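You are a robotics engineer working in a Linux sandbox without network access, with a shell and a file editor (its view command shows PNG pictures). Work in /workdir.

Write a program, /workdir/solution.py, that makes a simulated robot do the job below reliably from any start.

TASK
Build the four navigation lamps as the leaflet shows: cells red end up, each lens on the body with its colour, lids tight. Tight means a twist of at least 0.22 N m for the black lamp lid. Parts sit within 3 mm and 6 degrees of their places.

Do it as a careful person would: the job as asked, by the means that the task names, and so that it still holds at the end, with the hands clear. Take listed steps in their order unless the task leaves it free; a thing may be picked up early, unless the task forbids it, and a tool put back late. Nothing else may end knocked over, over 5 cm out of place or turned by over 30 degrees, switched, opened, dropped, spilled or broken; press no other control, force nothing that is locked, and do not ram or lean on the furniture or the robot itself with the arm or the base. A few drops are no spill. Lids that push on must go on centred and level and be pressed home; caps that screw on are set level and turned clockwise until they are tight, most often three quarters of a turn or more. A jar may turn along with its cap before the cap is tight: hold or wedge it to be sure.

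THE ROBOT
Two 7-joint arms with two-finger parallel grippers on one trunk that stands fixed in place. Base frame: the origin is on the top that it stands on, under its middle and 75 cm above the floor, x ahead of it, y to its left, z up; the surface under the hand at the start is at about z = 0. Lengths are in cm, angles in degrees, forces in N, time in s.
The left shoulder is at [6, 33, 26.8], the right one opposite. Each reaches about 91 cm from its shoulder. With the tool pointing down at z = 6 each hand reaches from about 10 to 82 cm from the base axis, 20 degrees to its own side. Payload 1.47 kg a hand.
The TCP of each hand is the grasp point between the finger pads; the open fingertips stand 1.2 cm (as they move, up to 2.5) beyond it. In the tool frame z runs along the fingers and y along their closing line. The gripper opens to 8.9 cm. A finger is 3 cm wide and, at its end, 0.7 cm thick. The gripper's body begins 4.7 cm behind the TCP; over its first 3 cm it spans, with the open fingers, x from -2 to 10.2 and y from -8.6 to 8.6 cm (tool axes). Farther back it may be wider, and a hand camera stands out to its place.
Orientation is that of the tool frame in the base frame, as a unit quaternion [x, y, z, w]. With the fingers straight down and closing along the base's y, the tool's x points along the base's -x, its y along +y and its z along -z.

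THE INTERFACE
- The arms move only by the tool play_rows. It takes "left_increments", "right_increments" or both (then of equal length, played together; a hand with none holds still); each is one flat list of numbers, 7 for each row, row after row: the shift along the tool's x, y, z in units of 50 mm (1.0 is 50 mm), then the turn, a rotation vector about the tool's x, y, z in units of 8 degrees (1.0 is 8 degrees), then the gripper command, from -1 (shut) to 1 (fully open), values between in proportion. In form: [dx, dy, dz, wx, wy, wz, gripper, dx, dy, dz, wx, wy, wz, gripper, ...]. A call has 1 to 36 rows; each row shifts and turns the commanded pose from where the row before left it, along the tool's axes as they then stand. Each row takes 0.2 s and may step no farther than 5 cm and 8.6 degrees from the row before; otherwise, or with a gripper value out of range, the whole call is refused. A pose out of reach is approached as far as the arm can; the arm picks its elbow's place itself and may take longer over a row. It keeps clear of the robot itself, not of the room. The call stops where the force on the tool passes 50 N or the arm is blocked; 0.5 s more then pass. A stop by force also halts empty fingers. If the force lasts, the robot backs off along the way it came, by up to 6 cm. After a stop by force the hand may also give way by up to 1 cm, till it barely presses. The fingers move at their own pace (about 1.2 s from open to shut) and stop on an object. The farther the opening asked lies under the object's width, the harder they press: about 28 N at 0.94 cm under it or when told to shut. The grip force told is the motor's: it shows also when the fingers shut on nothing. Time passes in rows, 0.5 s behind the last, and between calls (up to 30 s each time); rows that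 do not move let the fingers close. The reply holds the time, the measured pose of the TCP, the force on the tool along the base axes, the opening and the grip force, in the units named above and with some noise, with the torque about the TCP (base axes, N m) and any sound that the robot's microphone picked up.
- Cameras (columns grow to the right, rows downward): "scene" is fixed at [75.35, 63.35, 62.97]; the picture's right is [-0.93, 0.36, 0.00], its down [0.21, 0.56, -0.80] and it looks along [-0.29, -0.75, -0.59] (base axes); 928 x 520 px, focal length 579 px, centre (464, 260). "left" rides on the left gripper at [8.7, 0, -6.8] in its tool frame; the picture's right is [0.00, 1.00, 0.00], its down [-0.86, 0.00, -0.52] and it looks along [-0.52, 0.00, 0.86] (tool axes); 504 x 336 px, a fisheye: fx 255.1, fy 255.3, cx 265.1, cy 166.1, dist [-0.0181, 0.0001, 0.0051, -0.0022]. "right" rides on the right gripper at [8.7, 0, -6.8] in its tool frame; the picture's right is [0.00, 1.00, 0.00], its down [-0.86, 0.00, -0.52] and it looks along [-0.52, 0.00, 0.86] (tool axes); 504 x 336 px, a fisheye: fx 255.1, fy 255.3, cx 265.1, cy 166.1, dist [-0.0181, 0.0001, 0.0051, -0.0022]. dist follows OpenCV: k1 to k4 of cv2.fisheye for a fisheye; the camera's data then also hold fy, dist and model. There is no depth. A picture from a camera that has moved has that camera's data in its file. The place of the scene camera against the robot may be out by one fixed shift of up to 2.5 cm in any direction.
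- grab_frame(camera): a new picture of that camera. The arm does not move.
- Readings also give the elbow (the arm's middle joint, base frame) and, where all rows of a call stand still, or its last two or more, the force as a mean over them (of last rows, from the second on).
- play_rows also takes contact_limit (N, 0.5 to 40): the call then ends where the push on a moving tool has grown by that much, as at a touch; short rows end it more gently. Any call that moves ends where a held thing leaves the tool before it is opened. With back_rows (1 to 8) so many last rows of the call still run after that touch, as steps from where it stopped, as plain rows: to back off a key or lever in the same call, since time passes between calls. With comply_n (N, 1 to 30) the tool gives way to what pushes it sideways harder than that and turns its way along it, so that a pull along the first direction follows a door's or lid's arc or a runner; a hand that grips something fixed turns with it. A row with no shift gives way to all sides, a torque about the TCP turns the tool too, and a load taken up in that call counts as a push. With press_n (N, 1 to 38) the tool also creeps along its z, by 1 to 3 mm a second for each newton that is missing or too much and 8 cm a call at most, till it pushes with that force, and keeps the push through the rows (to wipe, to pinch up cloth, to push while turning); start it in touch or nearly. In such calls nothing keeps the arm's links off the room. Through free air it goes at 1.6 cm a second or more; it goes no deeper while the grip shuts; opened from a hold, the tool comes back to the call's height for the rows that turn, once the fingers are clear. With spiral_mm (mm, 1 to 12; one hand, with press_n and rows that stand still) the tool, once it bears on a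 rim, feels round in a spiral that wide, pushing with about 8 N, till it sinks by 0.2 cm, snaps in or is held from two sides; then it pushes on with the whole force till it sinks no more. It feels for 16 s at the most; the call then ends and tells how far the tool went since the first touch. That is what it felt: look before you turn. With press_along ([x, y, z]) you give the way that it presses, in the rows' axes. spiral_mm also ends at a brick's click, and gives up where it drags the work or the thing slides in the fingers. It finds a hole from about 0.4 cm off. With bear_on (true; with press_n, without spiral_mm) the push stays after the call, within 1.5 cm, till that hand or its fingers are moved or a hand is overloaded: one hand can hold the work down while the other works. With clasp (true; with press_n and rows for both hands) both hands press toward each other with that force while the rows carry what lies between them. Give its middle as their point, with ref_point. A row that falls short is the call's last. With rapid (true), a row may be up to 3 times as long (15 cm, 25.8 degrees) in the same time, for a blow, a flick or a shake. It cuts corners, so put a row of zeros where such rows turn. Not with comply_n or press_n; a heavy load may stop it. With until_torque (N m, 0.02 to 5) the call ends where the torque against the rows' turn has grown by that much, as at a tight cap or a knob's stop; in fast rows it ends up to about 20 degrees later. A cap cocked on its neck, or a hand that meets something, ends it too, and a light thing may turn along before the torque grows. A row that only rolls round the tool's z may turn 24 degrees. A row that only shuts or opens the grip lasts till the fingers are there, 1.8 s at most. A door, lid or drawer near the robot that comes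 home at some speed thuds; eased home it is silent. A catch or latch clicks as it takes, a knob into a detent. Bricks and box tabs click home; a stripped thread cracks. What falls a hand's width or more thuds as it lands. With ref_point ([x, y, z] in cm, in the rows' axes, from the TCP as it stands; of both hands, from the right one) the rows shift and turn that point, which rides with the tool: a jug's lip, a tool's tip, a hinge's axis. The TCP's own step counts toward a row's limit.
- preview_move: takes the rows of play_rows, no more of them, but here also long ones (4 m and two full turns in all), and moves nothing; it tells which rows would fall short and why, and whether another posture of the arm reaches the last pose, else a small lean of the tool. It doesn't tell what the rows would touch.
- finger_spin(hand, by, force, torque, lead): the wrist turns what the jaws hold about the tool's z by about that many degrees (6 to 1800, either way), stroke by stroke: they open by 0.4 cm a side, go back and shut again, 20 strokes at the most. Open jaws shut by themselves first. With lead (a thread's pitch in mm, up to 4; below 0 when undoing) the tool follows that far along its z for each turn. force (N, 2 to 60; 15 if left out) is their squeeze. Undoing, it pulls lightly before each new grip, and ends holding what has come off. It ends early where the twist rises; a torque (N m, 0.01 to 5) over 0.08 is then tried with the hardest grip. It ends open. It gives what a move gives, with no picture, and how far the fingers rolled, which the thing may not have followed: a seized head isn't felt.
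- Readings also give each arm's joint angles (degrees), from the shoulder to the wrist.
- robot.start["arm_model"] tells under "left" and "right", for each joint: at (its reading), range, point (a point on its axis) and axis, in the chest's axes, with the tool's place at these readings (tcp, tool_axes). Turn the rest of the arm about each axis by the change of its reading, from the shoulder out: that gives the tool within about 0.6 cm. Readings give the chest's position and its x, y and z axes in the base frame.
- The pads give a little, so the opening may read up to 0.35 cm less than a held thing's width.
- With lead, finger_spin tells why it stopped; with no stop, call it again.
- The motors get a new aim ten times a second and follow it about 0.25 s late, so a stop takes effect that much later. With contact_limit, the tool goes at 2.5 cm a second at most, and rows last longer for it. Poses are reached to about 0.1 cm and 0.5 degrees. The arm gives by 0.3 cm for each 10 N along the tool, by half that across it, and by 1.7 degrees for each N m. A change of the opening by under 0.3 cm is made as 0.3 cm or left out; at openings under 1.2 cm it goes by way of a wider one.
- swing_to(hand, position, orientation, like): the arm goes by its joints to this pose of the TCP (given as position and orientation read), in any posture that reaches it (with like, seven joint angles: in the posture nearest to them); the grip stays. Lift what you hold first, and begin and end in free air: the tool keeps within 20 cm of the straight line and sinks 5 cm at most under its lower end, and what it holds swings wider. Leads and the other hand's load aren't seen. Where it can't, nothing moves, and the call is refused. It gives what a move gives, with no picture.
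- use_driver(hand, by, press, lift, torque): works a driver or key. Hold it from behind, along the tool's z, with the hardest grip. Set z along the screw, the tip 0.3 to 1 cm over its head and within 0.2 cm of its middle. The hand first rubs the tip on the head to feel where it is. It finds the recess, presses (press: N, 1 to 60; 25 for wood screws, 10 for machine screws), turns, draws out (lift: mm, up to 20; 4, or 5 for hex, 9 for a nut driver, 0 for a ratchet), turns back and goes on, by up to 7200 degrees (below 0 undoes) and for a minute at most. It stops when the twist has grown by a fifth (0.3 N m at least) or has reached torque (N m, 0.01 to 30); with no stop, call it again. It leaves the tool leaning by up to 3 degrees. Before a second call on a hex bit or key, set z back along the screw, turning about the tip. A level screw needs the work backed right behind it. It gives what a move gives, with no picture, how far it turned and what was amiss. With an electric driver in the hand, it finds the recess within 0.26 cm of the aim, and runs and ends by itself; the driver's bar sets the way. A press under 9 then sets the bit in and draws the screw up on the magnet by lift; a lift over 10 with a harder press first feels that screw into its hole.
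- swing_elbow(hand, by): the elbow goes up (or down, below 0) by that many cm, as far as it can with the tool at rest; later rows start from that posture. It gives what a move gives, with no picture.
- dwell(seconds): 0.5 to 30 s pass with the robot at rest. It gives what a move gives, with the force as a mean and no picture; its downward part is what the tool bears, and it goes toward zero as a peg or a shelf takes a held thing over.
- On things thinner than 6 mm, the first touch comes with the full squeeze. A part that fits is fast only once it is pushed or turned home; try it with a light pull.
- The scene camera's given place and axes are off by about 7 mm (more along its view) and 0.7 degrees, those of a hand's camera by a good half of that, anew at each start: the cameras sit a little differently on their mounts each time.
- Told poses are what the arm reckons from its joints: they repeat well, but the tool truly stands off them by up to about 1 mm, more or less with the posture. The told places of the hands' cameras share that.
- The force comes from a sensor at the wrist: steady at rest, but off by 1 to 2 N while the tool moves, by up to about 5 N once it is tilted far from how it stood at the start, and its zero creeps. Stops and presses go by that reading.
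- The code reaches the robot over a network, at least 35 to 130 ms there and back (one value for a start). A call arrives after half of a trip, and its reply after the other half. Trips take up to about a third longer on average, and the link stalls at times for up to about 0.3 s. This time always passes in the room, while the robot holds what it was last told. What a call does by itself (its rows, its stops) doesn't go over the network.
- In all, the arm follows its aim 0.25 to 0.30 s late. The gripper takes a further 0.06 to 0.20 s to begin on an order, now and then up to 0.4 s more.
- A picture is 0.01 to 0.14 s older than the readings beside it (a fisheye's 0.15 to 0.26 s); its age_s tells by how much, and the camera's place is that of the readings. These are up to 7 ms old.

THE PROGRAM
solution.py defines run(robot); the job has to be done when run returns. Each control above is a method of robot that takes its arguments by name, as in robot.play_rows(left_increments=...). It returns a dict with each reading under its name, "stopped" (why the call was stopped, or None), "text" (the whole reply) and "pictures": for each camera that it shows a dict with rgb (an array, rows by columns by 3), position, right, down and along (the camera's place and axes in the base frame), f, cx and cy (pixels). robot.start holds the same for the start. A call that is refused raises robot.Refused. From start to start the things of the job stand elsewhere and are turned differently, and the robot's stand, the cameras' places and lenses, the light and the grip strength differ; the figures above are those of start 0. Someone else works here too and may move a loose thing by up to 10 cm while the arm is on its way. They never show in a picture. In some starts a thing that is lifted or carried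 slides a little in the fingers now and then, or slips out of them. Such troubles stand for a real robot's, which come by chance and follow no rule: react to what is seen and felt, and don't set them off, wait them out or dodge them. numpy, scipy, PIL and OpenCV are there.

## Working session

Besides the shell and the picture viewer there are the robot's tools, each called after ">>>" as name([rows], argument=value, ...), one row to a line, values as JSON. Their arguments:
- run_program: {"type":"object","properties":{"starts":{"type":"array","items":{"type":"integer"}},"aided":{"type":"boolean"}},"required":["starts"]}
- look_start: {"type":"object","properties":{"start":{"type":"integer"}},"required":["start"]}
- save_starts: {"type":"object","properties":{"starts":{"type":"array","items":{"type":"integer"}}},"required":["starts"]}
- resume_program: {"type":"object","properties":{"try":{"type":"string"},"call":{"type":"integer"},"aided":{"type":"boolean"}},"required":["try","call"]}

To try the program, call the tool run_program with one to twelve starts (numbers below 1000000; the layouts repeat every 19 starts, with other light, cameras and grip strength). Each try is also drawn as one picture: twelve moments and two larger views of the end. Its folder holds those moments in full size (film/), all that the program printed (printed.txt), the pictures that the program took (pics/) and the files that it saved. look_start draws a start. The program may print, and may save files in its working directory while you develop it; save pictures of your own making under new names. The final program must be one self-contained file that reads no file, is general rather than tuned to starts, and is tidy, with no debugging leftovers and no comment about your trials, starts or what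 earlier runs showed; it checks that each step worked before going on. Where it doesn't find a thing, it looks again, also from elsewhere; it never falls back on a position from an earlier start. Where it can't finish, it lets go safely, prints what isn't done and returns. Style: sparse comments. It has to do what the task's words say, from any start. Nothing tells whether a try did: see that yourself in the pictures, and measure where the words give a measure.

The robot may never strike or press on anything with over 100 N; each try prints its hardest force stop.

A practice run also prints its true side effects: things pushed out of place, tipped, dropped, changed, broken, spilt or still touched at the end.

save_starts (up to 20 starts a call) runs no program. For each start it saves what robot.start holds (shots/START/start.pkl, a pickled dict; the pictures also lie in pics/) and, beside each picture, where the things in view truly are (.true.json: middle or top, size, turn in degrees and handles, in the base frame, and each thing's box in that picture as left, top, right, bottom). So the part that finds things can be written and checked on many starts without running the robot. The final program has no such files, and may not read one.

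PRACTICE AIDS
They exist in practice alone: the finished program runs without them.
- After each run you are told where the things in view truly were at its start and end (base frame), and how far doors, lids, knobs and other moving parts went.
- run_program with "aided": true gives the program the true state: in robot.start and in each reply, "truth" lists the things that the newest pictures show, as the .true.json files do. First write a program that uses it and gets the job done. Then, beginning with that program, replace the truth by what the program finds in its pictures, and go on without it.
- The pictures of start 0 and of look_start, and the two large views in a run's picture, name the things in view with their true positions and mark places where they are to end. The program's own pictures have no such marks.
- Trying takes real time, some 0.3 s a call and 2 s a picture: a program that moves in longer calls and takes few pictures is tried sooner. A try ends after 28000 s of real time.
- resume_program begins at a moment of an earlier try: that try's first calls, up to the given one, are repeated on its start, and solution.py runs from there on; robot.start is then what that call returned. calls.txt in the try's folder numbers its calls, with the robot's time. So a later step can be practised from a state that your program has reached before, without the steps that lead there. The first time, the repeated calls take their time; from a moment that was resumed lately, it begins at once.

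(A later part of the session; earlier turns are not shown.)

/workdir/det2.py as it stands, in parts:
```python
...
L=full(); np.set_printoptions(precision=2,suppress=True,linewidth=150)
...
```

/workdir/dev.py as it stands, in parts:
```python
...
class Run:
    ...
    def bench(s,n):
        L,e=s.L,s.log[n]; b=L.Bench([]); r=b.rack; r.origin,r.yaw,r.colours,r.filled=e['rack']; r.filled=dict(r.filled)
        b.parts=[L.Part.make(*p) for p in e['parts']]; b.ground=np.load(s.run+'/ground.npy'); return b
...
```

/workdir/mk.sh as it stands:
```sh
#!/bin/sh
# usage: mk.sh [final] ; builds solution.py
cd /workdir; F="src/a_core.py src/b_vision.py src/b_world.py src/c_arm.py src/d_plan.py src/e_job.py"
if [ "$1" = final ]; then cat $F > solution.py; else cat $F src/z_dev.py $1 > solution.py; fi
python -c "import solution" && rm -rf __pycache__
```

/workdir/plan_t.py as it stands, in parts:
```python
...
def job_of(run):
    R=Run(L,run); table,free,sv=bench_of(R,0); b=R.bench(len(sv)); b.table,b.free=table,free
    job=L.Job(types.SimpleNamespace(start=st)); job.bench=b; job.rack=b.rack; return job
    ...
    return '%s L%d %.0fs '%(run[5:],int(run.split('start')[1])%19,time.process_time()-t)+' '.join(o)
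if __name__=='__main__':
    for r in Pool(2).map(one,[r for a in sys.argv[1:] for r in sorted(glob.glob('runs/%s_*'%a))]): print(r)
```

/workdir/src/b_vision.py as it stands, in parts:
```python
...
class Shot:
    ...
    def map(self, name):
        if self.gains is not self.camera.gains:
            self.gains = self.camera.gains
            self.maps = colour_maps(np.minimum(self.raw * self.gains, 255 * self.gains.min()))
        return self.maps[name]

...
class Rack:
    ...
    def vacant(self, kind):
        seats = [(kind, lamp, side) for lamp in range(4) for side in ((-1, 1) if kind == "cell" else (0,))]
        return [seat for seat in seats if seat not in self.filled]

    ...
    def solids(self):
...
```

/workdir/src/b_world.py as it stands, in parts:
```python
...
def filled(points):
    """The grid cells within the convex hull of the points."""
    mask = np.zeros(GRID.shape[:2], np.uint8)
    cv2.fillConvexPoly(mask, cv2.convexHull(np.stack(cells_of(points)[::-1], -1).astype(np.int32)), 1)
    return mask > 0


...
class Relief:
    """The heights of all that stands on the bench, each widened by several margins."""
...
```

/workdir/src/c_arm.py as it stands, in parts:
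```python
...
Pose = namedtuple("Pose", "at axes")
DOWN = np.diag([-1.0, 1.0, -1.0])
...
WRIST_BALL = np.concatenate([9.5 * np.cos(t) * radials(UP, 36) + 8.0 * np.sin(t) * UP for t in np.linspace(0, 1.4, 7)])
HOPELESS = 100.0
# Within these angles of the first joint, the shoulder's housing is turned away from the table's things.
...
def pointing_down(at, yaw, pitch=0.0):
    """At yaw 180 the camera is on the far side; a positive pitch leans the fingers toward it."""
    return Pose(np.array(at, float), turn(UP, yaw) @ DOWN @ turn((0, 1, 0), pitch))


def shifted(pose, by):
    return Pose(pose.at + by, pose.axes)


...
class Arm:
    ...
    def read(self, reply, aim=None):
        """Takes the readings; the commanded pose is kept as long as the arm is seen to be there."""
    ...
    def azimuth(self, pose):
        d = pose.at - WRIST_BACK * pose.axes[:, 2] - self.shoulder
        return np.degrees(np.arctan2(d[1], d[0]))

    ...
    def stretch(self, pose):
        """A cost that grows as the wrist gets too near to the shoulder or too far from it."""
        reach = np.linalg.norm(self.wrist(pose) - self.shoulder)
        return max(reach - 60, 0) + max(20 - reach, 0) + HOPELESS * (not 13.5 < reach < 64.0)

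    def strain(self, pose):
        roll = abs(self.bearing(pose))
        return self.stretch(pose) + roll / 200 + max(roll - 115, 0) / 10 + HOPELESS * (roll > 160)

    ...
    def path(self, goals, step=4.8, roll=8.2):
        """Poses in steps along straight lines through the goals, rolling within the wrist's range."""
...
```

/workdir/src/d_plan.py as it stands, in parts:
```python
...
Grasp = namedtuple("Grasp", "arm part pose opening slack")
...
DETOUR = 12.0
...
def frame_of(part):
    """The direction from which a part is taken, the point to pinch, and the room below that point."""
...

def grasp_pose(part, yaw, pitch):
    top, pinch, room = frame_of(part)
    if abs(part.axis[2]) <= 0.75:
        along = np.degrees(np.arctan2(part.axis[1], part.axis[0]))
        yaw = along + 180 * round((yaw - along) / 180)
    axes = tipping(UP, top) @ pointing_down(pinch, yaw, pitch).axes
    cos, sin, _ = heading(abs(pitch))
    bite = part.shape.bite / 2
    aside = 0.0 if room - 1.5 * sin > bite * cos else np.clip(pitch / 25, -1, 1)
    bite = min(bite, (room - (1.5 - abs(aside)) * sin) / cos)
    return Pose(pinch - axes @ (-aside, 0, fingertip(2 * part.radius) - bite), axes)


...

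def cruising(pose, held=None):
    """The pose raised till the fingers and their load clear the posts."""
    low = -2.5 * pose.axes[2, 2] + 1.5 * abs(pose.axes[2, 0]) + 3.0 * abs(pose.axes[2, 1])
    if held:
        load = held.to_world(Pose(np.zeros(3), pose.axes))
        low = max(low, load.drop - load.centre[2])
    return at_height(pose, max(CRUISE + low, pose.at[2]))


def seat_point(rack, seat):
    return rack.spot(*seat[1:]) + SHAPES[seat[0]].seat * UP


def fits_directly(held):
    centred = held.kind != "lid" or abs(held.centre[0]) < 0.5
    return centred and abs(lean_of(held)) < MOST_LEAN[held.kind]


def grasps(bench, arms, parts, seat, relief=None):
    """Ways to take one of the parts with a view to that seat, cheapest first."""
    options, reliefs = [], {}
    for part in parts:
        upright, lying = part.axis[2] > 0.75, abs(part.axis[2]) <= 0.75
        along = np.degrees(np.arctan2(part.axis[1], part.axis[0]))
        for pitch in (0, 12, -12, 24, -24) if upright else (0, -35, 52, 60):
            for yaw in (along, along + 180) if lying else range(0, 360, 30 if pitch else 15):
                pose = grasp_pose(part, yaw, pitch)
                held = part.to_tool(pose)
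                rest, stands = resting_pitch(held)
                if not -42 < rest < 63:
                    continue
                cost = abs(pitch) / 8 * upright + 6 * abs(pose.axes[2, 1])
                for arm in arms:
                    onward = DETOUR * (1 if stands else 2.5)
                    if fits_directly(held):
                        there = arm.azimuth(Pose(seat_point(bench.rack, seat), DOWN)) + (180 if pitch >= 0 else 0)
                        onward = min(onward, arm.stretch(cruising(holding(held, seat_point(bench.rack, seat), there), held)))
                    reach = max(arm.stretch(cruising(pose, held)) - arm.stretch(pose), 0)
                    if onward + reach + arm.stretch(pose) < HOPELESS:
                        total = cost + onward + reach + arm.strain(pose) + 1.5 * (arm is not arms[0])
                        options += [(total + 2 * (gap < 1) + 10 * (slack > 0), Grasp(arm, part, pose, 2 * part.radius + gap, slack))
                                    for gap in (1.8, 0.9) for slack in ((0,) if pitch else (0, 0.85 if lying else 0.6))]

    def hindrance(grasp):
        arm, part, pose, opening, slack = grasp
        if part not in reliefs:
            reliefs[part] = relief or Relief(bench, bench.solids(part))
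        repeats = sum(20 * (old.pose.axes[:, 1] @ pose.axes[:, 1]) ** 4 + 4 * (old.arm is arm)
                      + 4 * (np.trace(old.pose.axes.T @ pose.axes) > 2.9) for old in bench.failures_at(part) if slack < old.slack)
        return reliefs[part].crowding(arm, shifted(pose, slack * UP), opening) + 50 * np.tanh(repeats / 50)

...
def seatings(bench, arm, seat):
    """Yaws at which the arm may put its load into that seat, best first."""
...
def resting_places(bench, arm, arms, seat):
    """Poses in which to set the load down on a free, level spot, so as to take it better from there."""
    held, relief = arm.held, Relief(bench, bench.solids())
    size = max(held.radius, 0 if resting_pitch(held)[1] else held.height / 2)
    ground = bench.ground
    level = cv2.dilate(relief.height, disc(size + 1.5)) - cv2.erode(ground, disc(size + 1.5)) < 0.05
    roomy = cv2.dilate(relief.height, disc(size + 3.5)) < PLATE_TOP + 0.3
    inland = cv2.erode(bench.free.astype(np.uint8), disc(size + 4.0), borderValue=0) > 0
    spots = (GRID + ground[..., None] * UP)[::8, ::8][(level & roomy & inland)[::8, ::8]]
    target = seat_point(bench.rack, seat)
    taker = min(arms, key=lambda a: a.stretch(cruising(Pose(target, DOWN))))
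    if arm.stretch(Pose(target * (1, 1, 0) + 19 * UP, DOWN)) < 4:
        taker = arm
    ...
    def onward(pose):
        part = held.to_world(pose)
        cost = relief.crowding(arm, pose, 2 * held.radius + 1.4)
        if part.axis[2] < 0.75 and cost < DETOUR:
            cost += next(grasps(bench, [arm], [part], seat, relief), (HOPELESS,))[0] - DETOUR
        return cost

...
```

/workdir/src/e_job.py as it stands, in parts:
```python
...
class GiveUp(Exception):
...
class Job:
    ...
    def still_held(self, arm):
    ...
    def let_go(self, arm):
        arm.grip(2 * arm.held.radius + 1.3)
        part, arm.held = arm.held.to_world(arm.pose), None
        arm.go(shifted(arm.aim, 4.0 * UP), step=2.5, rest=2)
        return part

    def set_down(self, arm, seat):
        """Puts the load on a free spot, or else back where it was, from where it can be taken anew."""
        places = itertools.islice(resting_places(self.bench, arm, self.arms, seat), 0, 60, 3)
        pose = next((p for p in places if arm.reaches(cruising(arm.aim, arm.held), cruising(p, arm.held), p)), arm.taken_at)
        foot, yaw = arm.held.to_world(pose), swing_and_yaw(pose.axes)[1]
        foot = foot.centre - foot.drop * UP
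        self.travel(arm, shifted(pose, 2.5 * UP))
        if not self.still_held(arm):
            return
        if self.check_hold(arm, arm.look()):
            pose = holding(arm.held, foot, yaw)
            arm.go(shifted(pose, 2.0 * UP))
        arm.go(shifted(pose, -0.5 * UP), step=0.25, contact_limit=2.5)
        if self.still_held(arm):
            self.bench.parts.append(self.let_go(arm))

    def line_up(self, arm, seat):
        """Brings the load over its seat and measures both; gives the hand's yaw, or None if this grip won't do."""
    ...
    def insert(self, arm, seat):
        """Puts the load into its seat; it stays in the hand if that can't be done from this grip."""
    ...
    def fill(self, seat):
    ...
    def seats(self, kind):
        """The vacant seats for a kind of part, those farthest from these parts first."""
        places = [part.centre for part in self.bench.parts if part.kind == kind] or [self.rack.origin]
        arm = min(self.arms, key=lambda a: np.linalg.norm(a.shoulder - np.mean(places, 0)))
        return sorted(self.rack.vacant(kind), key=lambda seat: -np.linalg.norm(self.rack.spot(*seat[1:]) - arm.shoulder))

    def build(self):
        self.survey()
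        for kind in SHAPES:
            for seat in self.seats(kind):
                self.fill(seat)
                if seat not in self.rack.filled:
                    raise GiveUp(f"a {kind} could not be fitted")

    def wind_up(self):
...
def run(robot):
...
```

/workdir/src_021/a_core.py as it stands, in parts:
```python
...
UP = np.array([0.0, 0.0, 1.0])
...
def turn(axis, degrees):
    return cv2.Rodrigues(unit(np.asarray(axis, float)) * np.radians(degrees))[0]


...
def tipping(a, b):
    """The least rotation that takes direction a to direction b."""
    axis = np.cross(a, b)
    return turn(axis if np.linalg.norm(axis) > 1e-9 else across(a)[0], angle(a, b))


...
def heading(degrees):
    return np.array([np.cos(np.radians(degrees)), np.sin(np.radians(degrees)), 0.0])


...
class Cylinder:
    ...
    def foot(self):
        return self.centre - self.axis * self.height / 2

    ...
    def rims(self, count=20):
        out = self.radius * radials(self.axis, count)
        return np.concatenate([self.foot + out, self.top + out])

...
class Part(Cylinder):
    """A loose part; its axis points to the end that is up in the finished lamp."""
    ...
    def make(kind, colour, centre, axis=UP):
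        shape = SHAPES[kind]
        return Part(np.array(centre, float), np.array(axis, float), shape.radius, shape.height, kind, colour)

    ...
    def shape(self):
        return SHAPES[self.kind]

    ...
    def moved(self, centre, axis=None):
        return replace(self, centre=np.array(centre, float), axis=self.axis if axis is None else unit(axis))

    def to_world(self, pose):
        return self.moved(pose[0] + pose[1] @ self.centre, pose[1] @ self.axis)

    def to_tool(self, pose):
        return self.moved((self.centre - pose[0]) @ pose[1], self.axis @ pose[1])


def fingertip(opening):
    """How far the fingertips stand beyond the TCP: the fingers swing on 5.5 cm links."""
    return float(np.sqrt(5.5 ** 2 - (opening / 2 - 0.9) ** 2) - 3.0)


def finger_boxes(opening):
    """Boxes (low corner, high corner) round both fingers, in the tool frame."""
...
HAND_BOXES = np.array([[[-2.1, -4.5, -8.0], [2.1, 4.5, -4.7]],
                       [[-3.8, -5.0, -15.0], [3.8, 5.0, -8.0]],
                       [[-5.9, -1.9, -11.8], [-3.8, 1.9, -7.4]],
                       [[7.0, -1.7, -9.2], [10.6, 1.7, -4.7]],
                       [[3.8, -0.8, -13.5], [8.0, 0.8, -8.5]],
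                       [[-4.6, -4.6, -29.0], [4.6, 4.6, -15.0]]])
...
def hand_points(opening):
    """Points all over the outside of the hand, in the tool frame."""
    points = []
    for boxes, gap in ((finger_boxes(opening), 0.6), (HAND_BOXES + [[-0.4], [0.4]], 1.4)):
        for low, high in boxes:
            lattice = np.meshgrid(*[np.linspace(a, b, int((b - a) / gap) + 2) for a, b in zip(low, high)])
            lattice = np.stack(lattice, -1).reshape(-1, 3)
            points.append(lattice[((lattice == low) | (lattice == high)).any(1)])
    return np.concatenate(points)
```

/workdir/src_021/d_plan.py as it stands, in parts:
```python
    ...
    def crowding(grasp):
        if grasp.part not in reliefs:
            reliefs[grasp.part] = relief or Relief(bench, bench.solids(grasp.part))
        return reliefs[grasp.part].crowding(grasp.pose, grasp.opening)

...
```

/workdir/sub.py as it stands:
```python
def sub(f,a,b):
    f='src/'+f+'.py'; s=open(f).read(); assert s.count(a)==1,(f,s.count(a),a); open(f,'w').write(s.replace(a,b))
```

```bash
cd /workdir && cat > feas_t.py <<'E'
from plan_t import *
import collections
def one(run):
    job=job_of(run); b=job.bench; rng=np.random.default_rng(int(run.split('start')[1])); allp=list(b.parts); out=[]
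    kinds=list(L.SHAPES)
    for trial in range(int(sys.argv[1])):
        kind=kinds[trial%4]; k=kinds.index(kind)
        b.rack.filled={}
        for kk in kinds[:k]:
            for s in b.rack.vacant(kk): b.rack.filled[s]='white'
        b.parts=[p for p in allp if kinds.index(p.kind)>k]+[p for p in allp if p.kind==kind][:2]
        seat=job.seats(kind)[rng.integers(4)]; rel=L.Relief(b,b.solids())
        while True:
            mode=rng.choice(['up','down','side'],p={'cell':(.1,.05,.85),'lens':(.5,0,.5)}.get(kind,(.5,.5,0)))
            xy=b.rack.origin+np.r_[rng.normal(0,(9,16)),0]; ax={'up':L.UP,'down':-L.UP,'side':L.heading(rng.uniform(0,360))}[mode]
            p=L.Part.make(kind,'white',xy,ax); m=L.filled(p.rims()); h=rel.height[m]
            if h.max()-h.min()<0.05 and h.max()<2.5 and b.table[m].all(): break
        p.centre[2]=h.max()+p.drop; b.parts.append(p); o=[]; res='LONG'; p0=p.centre.copy()
        for step in range(6):
            c,g=next(L.grasps(b,job.arms,[p],seat),(None,None))
            if g is None: res='NOGRASP%d'%step; break
            a=g.arm; a.aim=g.pose; a.held=g.part.to_tool(g.pose); b.parts.remove(p); o.append('%.0f%s'%(c,'S'*(g.slack>0)))
            if next(L.seatings(b,a,seat),None) is not None: res='ok'; a.held=None; break
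            q=next(L.resting_places(b,a,job.arms,seat),None)
            if q is None: res='NOREST'; a.held=None; break
            p=a.held.to_world(q); b.parts.append(p); a.held=None
        d=(p0-b.rack.origin)@L.turn(L.UP,b.rack.yaw)
        out.append((kind,mode,res,'%s %s rack%s %s'%(run[5:],np.round(p0,1),np.round(d[:2],1),' '.join(o)),len(o)))
    return out
if __name__=='__main__':
    A=[x for r in Pool(2).map(one,[r for a in sys.argv[2:] for r in sorted(glob.glob('runs/%s_*'%a))]) for x in r]
    for k,v in sorted(collections.Counter((x[0],str(x[1]),x[2],x[4]) for x in A).items()): print(k,v)
    for x in A:
        if x[2]!='ok': print(x[:4])
E
time python feas_t.py 24 020 | sed 's/np.str_//'
```

```text
('cell', 'down', 'NOREST', 1) 1
('cell', 'side', 'NOGRASP0', 0) 15
('cell', 'side', 'ok', 2) 14
('cell', 'side', 'ok', 3) 28
('cell', 'up', 'ok', 1) 13
('cell', 'up', 'ok', 2) 1
('lens', 'side', 'NOGRASP0', 0) 8
('lens', 'side', 'ok', 2) 9
('lens', 'side', 'ok', 3) 12
('lens', 'up', 'ok', 1) 43
('lid', 'down', 'NOGRASP0', 0) 6
('lid', 'down', 'NOREST', 2) 32
('lid', 'up', 'NOGRASP0', 0) 6
('lid', 'up', 'ok', 1) 28
('ring', 'down', 'NOGRASP0', 0) 10
('ring', 'down', 'NOREST', 2) 19
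('ring', 'down', 'NOREST', 3) 1
('ring', 'up', 'ok', 1) 42
('ring', ('down'), 'NOREST', '020_start19 [ 55.1 -27.3   3. ] rack[  5.2 -20.7] 30 12')
('lid', ('down'), 'NOREST', '020_start19 [65.5  7.9  0.6] rack[16.2 14.4] 33 14')
('ring', ('down'), 'NOREST', '020_start19 [ 33.8 -12.7   0.6] rack[-15.8  -5.8] 31 12')
('lid', ('down'), 'NOREST', '020_start19 [ 31.9 -16.8   0.6] rack[-17.8  -9.8] 34 12')
('ring', ('down'), 'NOREST', '020_start19 [ 65.1 -11.7   0.6] rack[15.4 -5.2] 32 12')
('ring', ('down'), 'NOREST', '020_start19 [ 63.  -29.1   0.6] rack[ 13.2 -22.6] 37 12')
('lid', ('down'), 'NOGRASP0', '020_start19 [51.8 -7.5  1.7] rack[ 2.3 -0.7] ')
('lid', ('down'), 'NOREST', '020_start20 [58.1 36.9  1.5] rack[34.1 -2.7] 32 14')
('cell', ('side'), 'NOGRASP0', '020_start20 [ 58.8 -24.7   3.1] rack[-27.4   0.8] ')
('lid', ('down'), 'NOREST', '020_start20 [ 59.9 -18.6   3. ] rack[-21.3  -0.7] 30 12')
('ring', ('down'), 'NOREST', '020_start20 [ 34.5 -20.4   0.6] rack[-21.4  24.8] 31 12')
('lens', ('side'), 'NOGRASP0', '020_start20 [71.2  6.4  2.6] rack[  2.8 -13.7] ')
('lid', ('up'), 'NOGRASP0', '020_start20 [56.4  1.2  1.7] rack[-1.4  1.5] ')
('cell', ('side'), 'NOGRASP0', '020_start20 [ 57.2 -24.3   3.1] rack[-26.9   2.4] ')
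('ring', ('down'), 'NOREST', '020_start20 [53.4 24.6  1.5] rack[22.1  2.8] 44 14')
('lid', ('down'), 'NOREST', '020_start20 [63.5 35.8  1.5] rack[32.6 -8. ] 32 14')
('lid', ('down'), 'NOREST', '020_start20 [39.4 -7.9  0.6] rack[-9.3 19. ] 30 12')
('lid', ('down'), 'NOREST', '020_start21 [ 68.7 -15.5   0.6] rack[-12.  -14.6] 31 12')
('cell', ('side'), 'NOGRASP0', '020_start21 [55.2 -6.3  1.7] rack[-3.1 -0.8] ')
('lid', ('down'), 'NOREST', '020_start21 [49.3 21.   1.5] rack[24.   5.8] 30 12')
('cell', ('side'), 'NOGRASP0', '020_start21 [62.1  5.5  1.7] rack[ 8.8 -7.4] ')
('cell', ('side'), 'NOGRASP0', '020_start21 [51.7  5.7  1.7] rack[8.8 3. ] ')
('ring', ('down'), 'NOGRASP0', '020_start21 [52.2 -1.2  1.7] rack[1.9 2.4] ')
('lid', ('down'), 'NOGRASP0', '020_start21 [54.7 -3.5  1.7] rack[-0.3 -0.3] ')
('ring', ('down'), 'NOREST', '020_start21 [69.2 13.3  0.6] rack[ 16.8 -14.3] 32 14')
('lid', ('down'), 'NOREST', '020_start21 [50.5 25.   1.5] rack[28.   4.7] 31 12')
('ring', ('down'), 'NOGRASP0', '020_start26 [57.2 -5.3  1.6] rack[ 2.1 -0.5] ')
('cell', ('side'), 'NOGRASP0', '020_start26 [51.4 -8.8  1.7] rack[-1.3  5.3] ')
('ring', ('down'), 'NOREST', '020_start26 [69.   4.9  0.6] rack[ 12.4 -12.2] 33 14')
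('lens', ('side'), 'NOGRASP0', '020_start26 [63.9 -8.2  3.6] rack[-0.7 -7.2] ')
('lid', ('down'), 'NOREST', '020_start26 [50.  12.   1.5] rack[19.4  6.8] 30 12')
('ring', ('down'), 'NOREST', '020_start26 [44.8 23.1  1.5] rack[30.5 12.1] 32 30 12')
('lid', ('down'), 'NOREST', '020_start29 [61.4 28.   1.5] rack[20.5 -5.8] 32 14')
('ring', ('down'), 'NOREST', '020_start29 [ 60.6 -21.1   3. ] rack[-28.6  -5.2] 30 13')
('lid', ('down'), 'NOREST', '020_start29 [39.6 -1.1  0.6] rack[-8.7 15.9] 34 12')
('ring', ('down'), 'NOREST', '020_start29 [ 55.6 -12.8   3. ] rack[-20.3  -0.2] 30 13')
('lid', ('down'), 'NOREST', '020_start29 [ 70.5 -20.9   0.6] rack[-28.4 -15.1] 31 12')
('lid', ('down'), 'NOGRASP0', '020_start29 [52.9  7.5  1.6] rack[-0.   2.6] ')
('lid', ('down'), 'NOREST', '020_start29 [58.3 31.7  1.5] rack[24.1 -2.7] 31 12')
('lid', ('up'), 'NOGRASP0', '020_start32 [58.  -3.8  1.7] rack[-0.9 -6.9] ')
('ring', ('down'), 'NOREST', '020_start32 [51.5 15.5  1.5] rack[18.8 -1.5] 33 14')
('lid', ('down'), 'NOREST', '020_start32 [ 64.9 -13.7   0.6] rack[-11.1 -13.2] 31 12')
('cell', ('side'), 'NOGRASP0', '020_start32 [49.4  1.1  1.8] rack[4.5 1.4] ')
('lens', ('side'), 'NOGRASP0', '020_start32 [52.1 19.1  3.5] rack[22.3 -2.3] ')
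('lid', ('down'), 'NOREST', '020_start32 [ 43.3 -30.4   1.5] rack[-26.6   9.4] 33 14')
('lid', ('down'), 'NOREST', '020_start32 [38.3 16.7  1.5] rack[20.8 11.6] 30 12')
('lid', ('down'), 'NOREST', '020_start32 [ 44.  -36.4   1.5] rack[-32.6   9. ] 32 12')
('ring', ('down'), 'NOGRASP0', '020_start33 [ 54.5 -10.6   1.7] rack[-7.8 -0.2] ')
('lid', ('down'), 'NOREST', '020_start33 [ 35.8 -29.3   0.6] rack[-26.3  18.7] 35 12')
('cell', ('side'), 'NOGRASP0', '020_start33 [55.6 -0.2  1.7] rack[ 2.6 -1.3] ')
('ring', ('down'), 'NOREST', '020_start33 [ 48.  -20.    1.5] rack[-17.1   6.4] 32 12')
('lid', ('down'), 'NOREST', '020_start33 [49.4 17.7  1.5] rack[20.5  4.7] 30 12')
('lid', ('down'), 'NOREST', '020_start33 [ 44.4 -20.7   1.5] rack[-17.8  10. ] 30 12')
('cell', ('side'), 'NOGRASP0', '020_start33 [52.  -1.4  1.7] rack[1.4 2.3] ')
('ring', ('down'), 'NOGRASP0', '020_start33 [67.1  4.3  0.6] rack[  7.  -12.9] ')
('lid', ('down'), 'NOREST', '020_start33 [ 67.9 -12.6   0.6] rack[ -9.9 -13.5] 34 12')
('ring', ('down'), 'NOREST', '020_start34 [ 52.6 -29.5   3. ] rack[-31.5  -4.4] 30 12')
('cell', ('side'), 'NOGRASP0', '020_start34 [42.7 -8.1  1.7] rack[-10.5   6.3] ')
('ring', ('down'), 'NOREST', '020_start34 [62.4  9.7  0.6] rack[  7.9 -12.9] 68 12')
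('ring', ('down'), 'NOGRASP0', '020_start34 [47.8  4.   1.6] rack[1.8 1.5] ')
('lid', ('down'), 'NOREST', '020_start34 [28.1 29.5  0.6] rack[26.6 22. ] 30 13')
('cell', ('side'), 'NOGRASP0', '020_start34 [ 52.  -28.2   3.1] rack[-30.3  -3.7] ')
('ring', ('down'), 'NOGRASP0', '020_start34 [50.2 10.3  1.6] rack[ 8.1 -0.7] ')
('cell', ('side'), 'NOGRASP0', '020_start34 [42.1  4.3  1.7] rack[1.9 7.2] ')
('ring', ('down'), 'NOREST', '020_start34 [31.8 -4.   0.6] rack[-6.7 17.2] 43 12')
('ring', ('down'), 'NOREST', '020_start36 [ 70.7 -20.6   0.6] rack[-11.8 -15.3] 30 12')
('lid', ('down'), 'NOREST', '020_start36 [44.1 15.2  1.5] rack[22.5 13.2] 30 12')
('ring', ('down'), 'NOREST', '020_start36 [ 44.7 -37.7   1.5] rack[-30.3   9.8] 32 12')
('lens', ('side'), 'NOGRASP0', '020_start36 [56.1 -8.6  3.6] rack[-0.6 -0. ] ')
('lid', ('down'), 'NOGRASP0', '020_start36 [ 55.5 -16.5   1.6] rack[-8.5  0.1] ')
('lid', ('down'), 'NOREST', '020_start36 [42.3 -7.6  0.6] rack[-0.4 13.8] 50 12')
('ring', ('down'), 'NOGRASP0', '020_start36 [68.9 -9.7  0.6] rack[ -1.  -12.9] ')
('lid', ('down'), 'NOREST', '020_start36 [ 41.9 -12.9   0.6] rack[-5.7 13.9] 38 12')
('ring', ('down'), 'NOGRASP0', '020_start36 [ 56.7 -10.2   1.6] rack[-2.1 -0.8] ')
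('lens', ('side'), 'NOGRASP0', '020_start36 [ 56.2 -10.    3.6] rack[-2.  -0.2] ')
('lid', ('down'), 'NOREST', '020_start36 [42.3 -8.3  0.6] rack[-1.  13.8] 49 12')
('ring', ('down'), 'NOREST', '020_start36 [47.6 -8.4  1.6] rack[-0.9  8.5] 70 14')
('lid', ('up'), 'NOGRASP0', '020_start36 [58.4 -7.7  1.6] rack[ 0.4 -2.3] ')
('lid', ('down'), 'NOREST', '020_start37 [ 64.3 -18.9   0.6] rack[-15.9 -15.9] 34 12')
('lid', ('down'), 'NOGRASP0', '020_start37 [48.1 -6.2  1.7] rack[-3.4  0.4] ')
('lid', ('up'), 'NOGRASP0', '020_start37 [48.1 -1.8  1.7] rack[1.1 0.4] ')
('cell', ('side'), 'NOGRASP0', '020_start37 [50.  -0.1  1.7] rack[ 2.8 -1.5] ')
('lens', ('side'), 'NOGRASP0', '020_start37 [39.2 17.6  3.5] rack[20.3  9.6] ')
('lens', ('side'), 'NOGRASP0', '020_start43 [54.4 31.2  3.5] rack[-2.  24.7] ')
('lid', ('up'), 'NOGRASP0', '020_start43 [58.2  6.8  1.6] rack[0.6 0.1] ')
('lid', ('up'), 'NOGRASP0', '020_start43 [57.8 12.3  1.6] rack[0.5 5.7] ')
('cell', ('side'), 'NOGRASP0', '020_start43 [71.5 -4.4  0.7] rack[ 13.4 -11.7] ')
('lid', ('down'), 'NOGRASP0', '020_start43 [71.6 15.4  0.6] rack[14.4  8.1] ')
('cell', ('side'), 'NOGRASP0', '020_start43 [47.8  2.2  1.7] rack[-10.   -3.9] ')
('ring', ('down'), 'NOGRASP0', '020_start43 [56.9  4.9  1.6] rack[-0.7 -1.6] ')
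('lens', ('side'), 'NOGRASP0', '020_start43 [58.8  7.2  3.6] rack[1.2 0.5] ')
('lid', ('down'), 'NOREST', '020_start43 [ 59.9 -24.6   3. ] rack[  0.8 -31.2] 30 12')
('lid', ('down'), 'NOREST', '020_start43 [ 56.4 -14.1   3. ] rack[ -2.2 -20.6] 30 12')
('ring', ('down'), 'NOGRASP0', '020_start48 [56.6  8.9  1.7] rack[ 1.5 -1.1] ')
('lid', ('down'), 'NOREST', '020_start48 [70.6 15.8  0.6] rack[  8.3 -15. ] 34 14')
('cell', ('down'), 'NOREST', '020_start48 [54.3 20.   2.4] rack[12.5  1.2] 33')
('lid', ('down'), 'NOREST', '020_start48 [ 49.2 -22.7   1.5] rack[-30.1   6.5] 30 12')
('ring', ('down'), 'NOREST', '020_start48 [ 68.  -12.6   0.6] rack[-20.1 -12.3] 37 13')
real	0m49.927s
user	1m35.774s
sys	0m0.992s
```

```bash
cd /workdir && grep -n -B4 "left the tool" runs/01[4-9]_*/notes.txt runs/020_*/notes.txt | sed 's/ J \[[^]]*\]//; s/runs.//; s/.notes.txt//; s/  */ /g' | cut -c1-175; grep -c "check_hold True" runs/017_*/notes.txt runs/020_*/notes.txt | grep -v ":0" | tr '\n' ' '
```

```text
014_start0-534- fit ring[36.3, -20.96, 1.2]/[0.001, 0.336, 0.942] 0.83
014_start0-535- <refine ring[36.3, -20.96, 1.2]/[0.001, 0.336, 0.942]
014_start0-536- #277 r t411 P[36.41, -20.27, 3.47] y-90 l20 err [0. 0. 0.01] w 3.63 F [-0.5 0.4 0.2] el56 
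014_start0-537- #278 r t412 P[36.39, -20.29, 6.0] y-90 l20 err [-0.02 -0.02 0.04] w 3.12 F [-0.6 0.3 0.2] el56 
014_start0:538: #279 r t413 P[36.41, -20.29, 6.43] y-90 l20 err [ 0. -0.02 -9.04] w 0.84 F [-0.1 0.3 0.3] el56 stopped in row 1 (right hand): the held thing left the tool; the
--
020_start21-360- #188 r t310 P[59.99, -26.39, 9.79] y-180 l0 err [-0.04 0.05 0. ] w 1.44 F [ 0. -0.1 0.1] 
020_start21-361- <take True
020_start21-362- >insert (right (cell 1 -1))
020_start21-363- >line_up (right (cell 1 -1))
020_start21:364: #190 r t313 P[56.3, -20.74, 19.06] y-149 l0 err [ 6.93 -10.49 0.04] w 0.00 F [-0.3 0.1 0.4] stopped in row 8 (right hand): the held thing left the tool; the c
--
020_start21-769- #380 l t583 P[62.29, 16.61, 5.83] y165 l0 err [-0.08 0.02 -0.11] w 5.22 F [ 0. -0.2 -0.3] 
020_start21-770- <take True
020_start21-771- >insert (left (lid 0 0))
020_start21-772- >line_up (left (lid 0 0))
020_start21:773: #382 l t585 P[62.1, 14.49, 14.99] y174 l0 err [ 2.77 23.81 -0.12] w 1.44 F [ 0.1 -0.1 0.2] stopped in row 5 (left hand): the held thing left the tool; the com
runs/017_start10/notes.txt:2 runs/017_start12/notes.txt:1 runs/017_start13/notes.txt:2 runs/017_start16/notes.txt:2 runs/017_start6/notes.txt:3 runs/017_start7/notes.txt:1 runs/017_start8/notes.txt:1 runs/020_start19/notes.txt:1 runs/020_start20/notes.txt:1 runs/020_start26/notes.txt:1 runs/020_start29/notes.txt:1 runs/020_start32/notes.txt:1 runs/020_start36/notes.txt:1 runs/020_start43/notes.txt:2 runs/020_start48/notes.txt:2 
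```

```bash
cd /workdir && cat > /tmp/e.py <<'E'
import sys; sys.path.insert(0,'/workdir')
from sub import sub
sub('a_core','''    for boxes, gap in ((finger_boxes(opening), 0.6), (HAND_BOXES + [[-0.4], [0.4]], 1.4)):
        for low, high in boxes:
            lattice = np.meshgrid(*[np.linspace(a, b, int((b - a) / gap) + 2) for a, b in zip(low, high)])
            lattice = np.stack(lattice, -1).reshape(-1, 3)
            points.append(lattice[((lattice == low) | (lattice == high)).any(1)])
''','''    for low, high in np.concatenate([finger_boxes(opening), HAND_BOXES]):
        gap = 0.55 if high[2] > -7 else 1.4
        lattice = np.meshgrid(*[np.linspace(a, b, int((b - a) / gap) + 2) for a, b in zip(low, high)])
        lattice = np.stack(lattice, -1).reshape(-1, 3)
        points.append(lattice[((lattice == low) | (lattice == high)).any(1)])
''')
a=open('src/d_plan.py').read()
i,j=a.index('def grasp_pose('),a.index('def cruising(')
a=a[:i]+'''def grasp_pose(part, yaw, pitch, slide):
    top, pinch, room = frame_of(part)
    axes = tipping(UP, top) @ pointing_down(pinch, yaw, pitch).axes
    cos, sin, _ = heading(abs(pitch))
    bite = part.shape.bite / 2
    aside = 0.0 if room - 1.5 * sin > bite * cos else np.clip(pitch / 25, -1, 1)
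    bite = min(bite, (room - (1.5 - abs(aside)) * sin) / cos)
    return Pose(pinch - axes @ (slide - aside, 0, fingertip(2 * part.radius) - bite), axes)


def approaches(part):
    """Yaw, pitch and offset along the pads for taking the part, each with a cost."""
    if abs(part.axis[2]) <= 0.75:
        for yaw in np.degrees(np.arctan2(part.axis[1], part.axis[0])) + np.array([0, 180]):
            yield from ((yaw, pitch, 0, 0) for pitch in (-35, 52, 60))
            for skew, pitch, slide in itertools.product((0, -16, 16), (0, -16, 16), (0, -1.1, 1.1, -2.3, 2.3)):
                yield yaw + skew, pitch, slide, abs(skew) / 3 + abs(pitch) / 8 + abs(slide)
        return
    for yaw in range(0, 360, 15):
        yield from ((yaw, 0, slide, 4 * abs(slide)) for slide in (0, -1.0, 1.0))
        if yaw % 30 == 0:
            yield from ((yaw, pitch, 0, abs(pitch) / 8) for pitch in (12, -12, 24, -24))
            yield from ((yaw, pitch, 0, 0) for pitch in (-35, 52, 60) if part.axis[2] < 0)


def lean_of(held):
    """The pitch of the tool at which the held part is upright."""
    return float(np.degrees(np.arctan2(held.axis[0], -held.axis[2])))


def resting_pitch(held):
    """The pitch at which to set the held part down, and by how many right angles it is then off upright."""
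    lean = lean_of(held)
    return next((lean - 90 * tip, abs(tip)) for tip in (0, 1, -1, 2, -2) if -42 < lean - 90 * tip < 63)


def holding(held, foot, yaw):
    """The pose of the hand that has the held part above this point, upright if it can."""
    pitch, tip = resting_pitch(held)
    axes = pointing_down(foot, yaw, pitch).axes
    axis = axes @ held.axis
    axes = tipping(axis, axis * (1, 1, 0) if tip == 1 else (1 - tip) * UP) @ axes
    return Pose(foot + (held.radius if tip == 1 else held.height / 2) * UP - axes @ held.centre, axes)


'''+a[j:]
i,j=a.index('def grasps('),a.index('    def hindrance(')
a=a[:i]+'''def grasps(bench, arms, parts, seat, relief=None):
    """Ways to take one of the parts with a view to that seat, cheapest first."""
    options, reliefs, target = [], {}, seat_point(bench.rack, seat)
    for part in parts:
        shallow = 0.85 if abs(part.axis[2]) <= 0.75 else 0.6
        for yaw, pitch, slide, cost in approaches(part):
            pose = grasp_pose(part, yaw, pitch, slide)
            held = part.to_tool(pose)
            if abs(slide) > 1.2 and abs(held.centre[0]) > part.height / 2 - 0.4:
                continue
            for arm in arms:
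                onward = DETOUR * (1 + 1.5 * resting_pitch(held)[1])
                if fits_directly(held):
                    there = arm.azimuth(Pose(target, DOWN)) + (180 if pitch >= 0 else 0)
                    onward = min(onward, arm.stretch(cruising(holding(held, target, there), held)))
                total = cost + onward + arm.strain(pose) + max(arm.stretch(cruising(pose, held)) - arm.stretch(pose), 0)
                total += 6 * abs(pose.axes[2, 1]) + 1.5 * (arm is not arms[0])
                options += [(total + 2 * (gap < 1) + 10 * (slack > 0), Grasp(arm, part, pose, 2 * part.radius + gap, slack))
                            for gap in (1.8, 0.9) for slack in ((0,) if pitch else (0, shallow))]

'''+a[j:]
open('src/d_plan.py','w').write(a)
sub('d_plan','''    size = max(held.radius, 0 if resting_pitch(held)[1] else held.height / 2)
''','''    size = max(held.radius, held.height / 2 * (resting_pitch(held)[1] == 1))
''')
sub('d_plan','''        cost = relief.crowding(arm, pose, 2 * held.radius + 1.4)
''','''        cost = relief.crowding(arm, shifted(pose, abs(pose.axes[2, 0]) * 1.2 * UP), 2 * held.radius + 1.4)
''')
sub('c_arm','HOPELESS = 100.0','HOPELESS = 200.0')
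sub('e_job','''        if self.still_held(arm):
            self.bench.parts.append(self.let_go(arm))
''','''        if self.still_held(arm):
            part = self.let_go(arm)
            self.bench.parts.append(part.moved(part.centre * (1, 1, 0) + (foot[2] + part.drop) * UP))
''')
sub('e_job','''            for seat in self.seats(kind):
                self.fill(seat)
                if seat not in self.rack.filled:
                    raise GiveUp(f"a {kind} could not be fitted")
''','''            while seats := self.seats(kind):
                for seat in seats:
                    self.fill(seat)
                if len(self.seats(kind)) == len(seats):
                    raise GiveUp(f"a {kind} could not be fitted")
''')
E
python /tmp/e.py; sed -i "s/if x\[2\]!='ok': print(x\[:4\])/if x[2]!='ok': print(x[0],x[1],x[2],x[3])/" feas_t.py; time python feas_t.py 24 020 | sed 's/np.str_//'
```

```text
('cell', 'down', 'ok', 3) 1
('cell', 'side', 'NOGRASP0', 0) 4
('cell', 'side', 'ok', 2) 13
('cell', 'side', 'ok', 3) 40
('cell', 'up', 'ok', 1) 13
('cell', 'up', 'ok', 2) 1
('lens', 'side', 'ok', 2) 10
('lens', 'side', 'ok', 3) 19
('lens', 'up', 'ok', 1) 43
('lid', 'down', 'NOGRASP0', 0) 2
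('lid', 'down', 'ok', 3) 30
('lid', 'down', 'ok', 4) 6
('lid', 'up', 'ok', 1) 31
('lid', 'up', 'ok', 2) 3
('ring', 'down', 'ok', 3) 18
('ring', 'down', 'ok', 4) 12
('ring', 'up', 'ok', 1) 42
lid down NOGRASP0 020_start19 [51.8 -7.5  1.7] rack[ 2.3 -0.7] 
cell side NOGRASP0 020_start21 [62.1  5.5  1.7] rack[ 8.8 -7.4] 
cell side NOGRASP0 020_start21 [51.7  5.7  1.7] rack[8.8 3. ] 
cell side NOGRASP0 020_start32 [49.4  1.1  1.8] rack[4.5 1.4] 
lid down NOGRASP0 020_start36 [ 55.5 -16.5   1.6] rack[-8.5  0.1] 
cell side NOGRASP0 020_start43 [47.8  2.2  1.7] rack[-10.   -3.9] 
real	5m19.303s
user	9m23.574s
sys	0m1.700s
```

```bash
cd /workdir && cat > /tmp/e.py <<'E'
import sys; sys.path.insert(0,'/workdir')
from sub import sub
sub('d_plan','''    axes = tipping(UP, top) @ pointing_down(pinch, yaw, pitch).axes
''','''    axes = tipping(UP, top) @ pointing_down(pinch, yaw, pitch).axes
    pinch = pinch + slide * (part.axis if part.lies else axes[:, 0])
''')
sub('d_plan','(slide - aside, 0,','(-aside, 0,')
sub('d_plan','''    if abs(part.axis[2]) <= 0.75:
        for yaw in np.degrees(np.arctan2(part.axis[1], part.axis[0])) + np.array([0, 180]):
            yield from ((yaw, pitch, 0, 0) for pitch in (-35, 52, 60))
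            for skew, pitch, slide in itertools.product((0, -16, 16), (0, -16, 16), (0, -1.1, 1.1, -2.3, 2.3)):
''','''    if part.lies:
        slides = (0, 1.1, -1.1) + (-2.3, -3.4) * (part.height > 4)
        for yaw in np.degrees(np.arctan2(part.axis[1], part.axis[0])) + np.array([0, 180]):
            yield from ((yaw, pitch, 0, 0) for pitch in (-35, 52, 60))
            for skew, pitch, slide in itertools.product((0, -16, 16), (0, -16, 16), slides):
''')
sub('d_plan','''    if abs(part.axis[2]) > 0.75:
        top = part''','''    if not part.lies:
        top = part''')
sub('d_plan','''        shallow = 0.85 if abs(part.axis[2]) <= 0.75 else 0.6
''','')
sub('d_plan','''            if abs(slide) > 1.2 and abs(held.centre[0]) > part.height / 2 - 0.4:
                continue
''','''            gaps = (1.8,) if abs(held.axis[1]) > 0.1 else (1.8, 0.9)
            slacks = (0,) if pitch else (0, 0.85 if part.lies else 0.6)
''')
sub('d_plan','for gap in (1.8, 0.9) for slack in ((0,) if pitch else (0, shallow))]','for gap in gaps for slack in slacks]')
sub('a_core','''    @property
    def name(self):
        return f"{self.colour} lens" if self.kind == "lens" else self.kind
''','''    @property
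    def lies(self):
        return abs(self.axis[2]) < 0.75
''')
sub('z_dev','''def brief(x):''','''Part.name = property(lambda p: p.colour + ' lens' if p.kind == 'lens' else p.kind)
def brief(x):''')
E
python /tmp/e.py; grep -n "\.name" src/[a-e]*.py; cat > /tmp/p.py <<'E'
import sys; sys.path.insert(0,'/workdir'); sys.argv=['',8]
import feas_t, plan_t, cProfile, pstats
cProfile.run("feas_t.one('runs/020_start21'); plan_t.one('runs/020_start29')",'/tmp/prof')
pstats.Stats('/tmp/prof').sort_stats('cumtime').print_stats(28)
E
python /tmp/p.py | cut -c1-130 | tail -32
```

```text
   ncalls  tottime  percall  cumtime  percall filename:lineno(function)
        1    0.000    0.000   16.882   16.882 {built-in method builtins.exec}
        1    0.003    0.003   16.882   16.882 <string>:1(<module>)
      130    0.218    0.002    9.997    0.077 lib:1190(grasps)
        1    0.026    0.026    8.844    8.844 /workdir/plan_t.py:7(one)
        1    0.021    0.021    8.035    8.035 /workdir/feas_t.py:3(one)
    65828    0.156    0.000    6.237    0.000 lib:51(tipping)
41943/33229    0.011    0.000    3.822    0.000 {built-in method builtins.next}
  332/144    0.027    0.000    3.790    0.026 lib:1103(cheapest_first)
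    32228    0.087    0.000    3.773    0.000 lib:1007(strain)
       16    0.000    0.000    3.288    0.205 lib:1268(<genexpr>)
      243    0.009    0.000    3.284    0.014 lib:1261(onward)
    32852    0.043    0.000    3.181    0.000 lib:990(bearing)
    32852    0.193    0.000    3.011    0.000 lib:905(swing_and_yaw)
    15600    0.115    0.000    2.978    0.000 lib:1163(holding)
   472952    0.953    0.000    2.893    0.000 lib:39(unit)
        2    0.000    0.000    2.820    1.410 /workdir/plan_t.py:4(job_of)
        2    0.001    0.000    2.802    1.401 /workdir/det2.py:4(bench_of)
        8    0.029    0.004    2.751    0.344 lib:1237(resting_places)
        2    0.040    0.020    2.492    1.246 lib:739(map_ground)
    17376    0.181    0.000    2.468    0.000 lib:1125(grasp_pose)
       88    0.009    0.000    2.398    0.027 lib:267(plan_view)
   119172    0.246    0.000    2.032    0.000 lib:1002(stretch)
   481072    1.928    0.000    1.928    0.000 {method 'reduce' of 'numpy.ufunc' objects}
   134036    0.309    0.000    1.811    0.000 lib:43(turn)
```

```bash
cd /workdir && sed -i "s/            q=next(L.resting_places(b,a,job.arms,seat),None)/            t0=time.process_time(); q=next(L.resting_places(b,a,job.arms,seat),None); t0=time.process_time()-t0\n            if t0>4: print('slow %.0f'%t0,kind,mode,step,flush=True)/" feas_t.py; time python feas_t.py 16 017 | sed 's/np.str_//' | tail -60
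```

```text
slow 16 ring down 0
slow 19 cell down 0
slow 21 lid down 0
slow 21 lid down 0
slow 21 ring down 0
slow 20 ring down 0
slow 23 ring down 0
slow 19 ring down 0
slow 22 ring down 0
slow 23 lid down 0
slow 22 ring down 0
slow 18 ring down 0
slow 19 ring down 0
slow 21 ring down 0
slow 23 ring down 0
slow 22 lid down 0
slow 23 ring down 0
slow 21 lid down 0
('cell', 'down', 'ok', 3) 7
('cell', 'down', 'ok', 4) 1
('cell', 'side', 'NOGRASP0', 0) 4
('cell', 'side', 'ok', 2) 7
('cell', 'side', 'ok', 3) 25
('cell', 'up', 'ok', 1) 4
('lens', 'side', 'ok', 2) 8
('lens', 'side', 'ok', 3) 11
('lens', 'up', 'ok', 1) 29
('lid', 'down', 'ok', 3) 19
('lid', 'down', 'ok', 4) 5
('lid', 'up', 'ok', 1) 22
('lid', 'up', 'ok', 2) 2
('ring', 'down', 'ok', 3) 20
('ring', 'down', 'ok', 4) 12
('ring', 'up', 'ok', 1) 16
cell side NOGRASP0 017_start3 [59.1  0.8  1.6] rack[ 2.7 -6.8] 
cell side NOGRASP0 017_start6 [57.9 -5.4  1.7] rack[-8.7 -1.5] 
cell side NOGRASP0 017_start6 [46.5 21.5  1.6] rack[18.5  8.9] 
cell side NOGRASP0 017_start8 [36.4  8.8  0.7] rack[ 9.1 24.7] 
real	4m53.632s
user	8m59.155s
sys	0m1.452s
```

```bash
cd /workdir && python - <<'E'
from sub import sub
sub('d_plan','if part.axis[2] < 0.75 and cost < DETOUR:','if part.lies and cost < DETOUR:')
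sub('z_dev',"refine take mark_obstacle lose","refine take lose")
sub('z_dev',"find_rack mark_obstacle set_down","find_rack lose set_down")
sub('x_drop','''        dist = np.array([np.linalg.norm((p.at - goal.at)[:2]) for p in poses])
        k = max(int(np.argmax(dist <= rng.uniform(0, 20))) - 2, 2)
''','''        k = len(poses) - 1 if rng.random() < 0.25 else rng.randint(1, len(poses) - 3)
''')
E
./mk.sh src/x_drop.py
```

```text
(no output)
```

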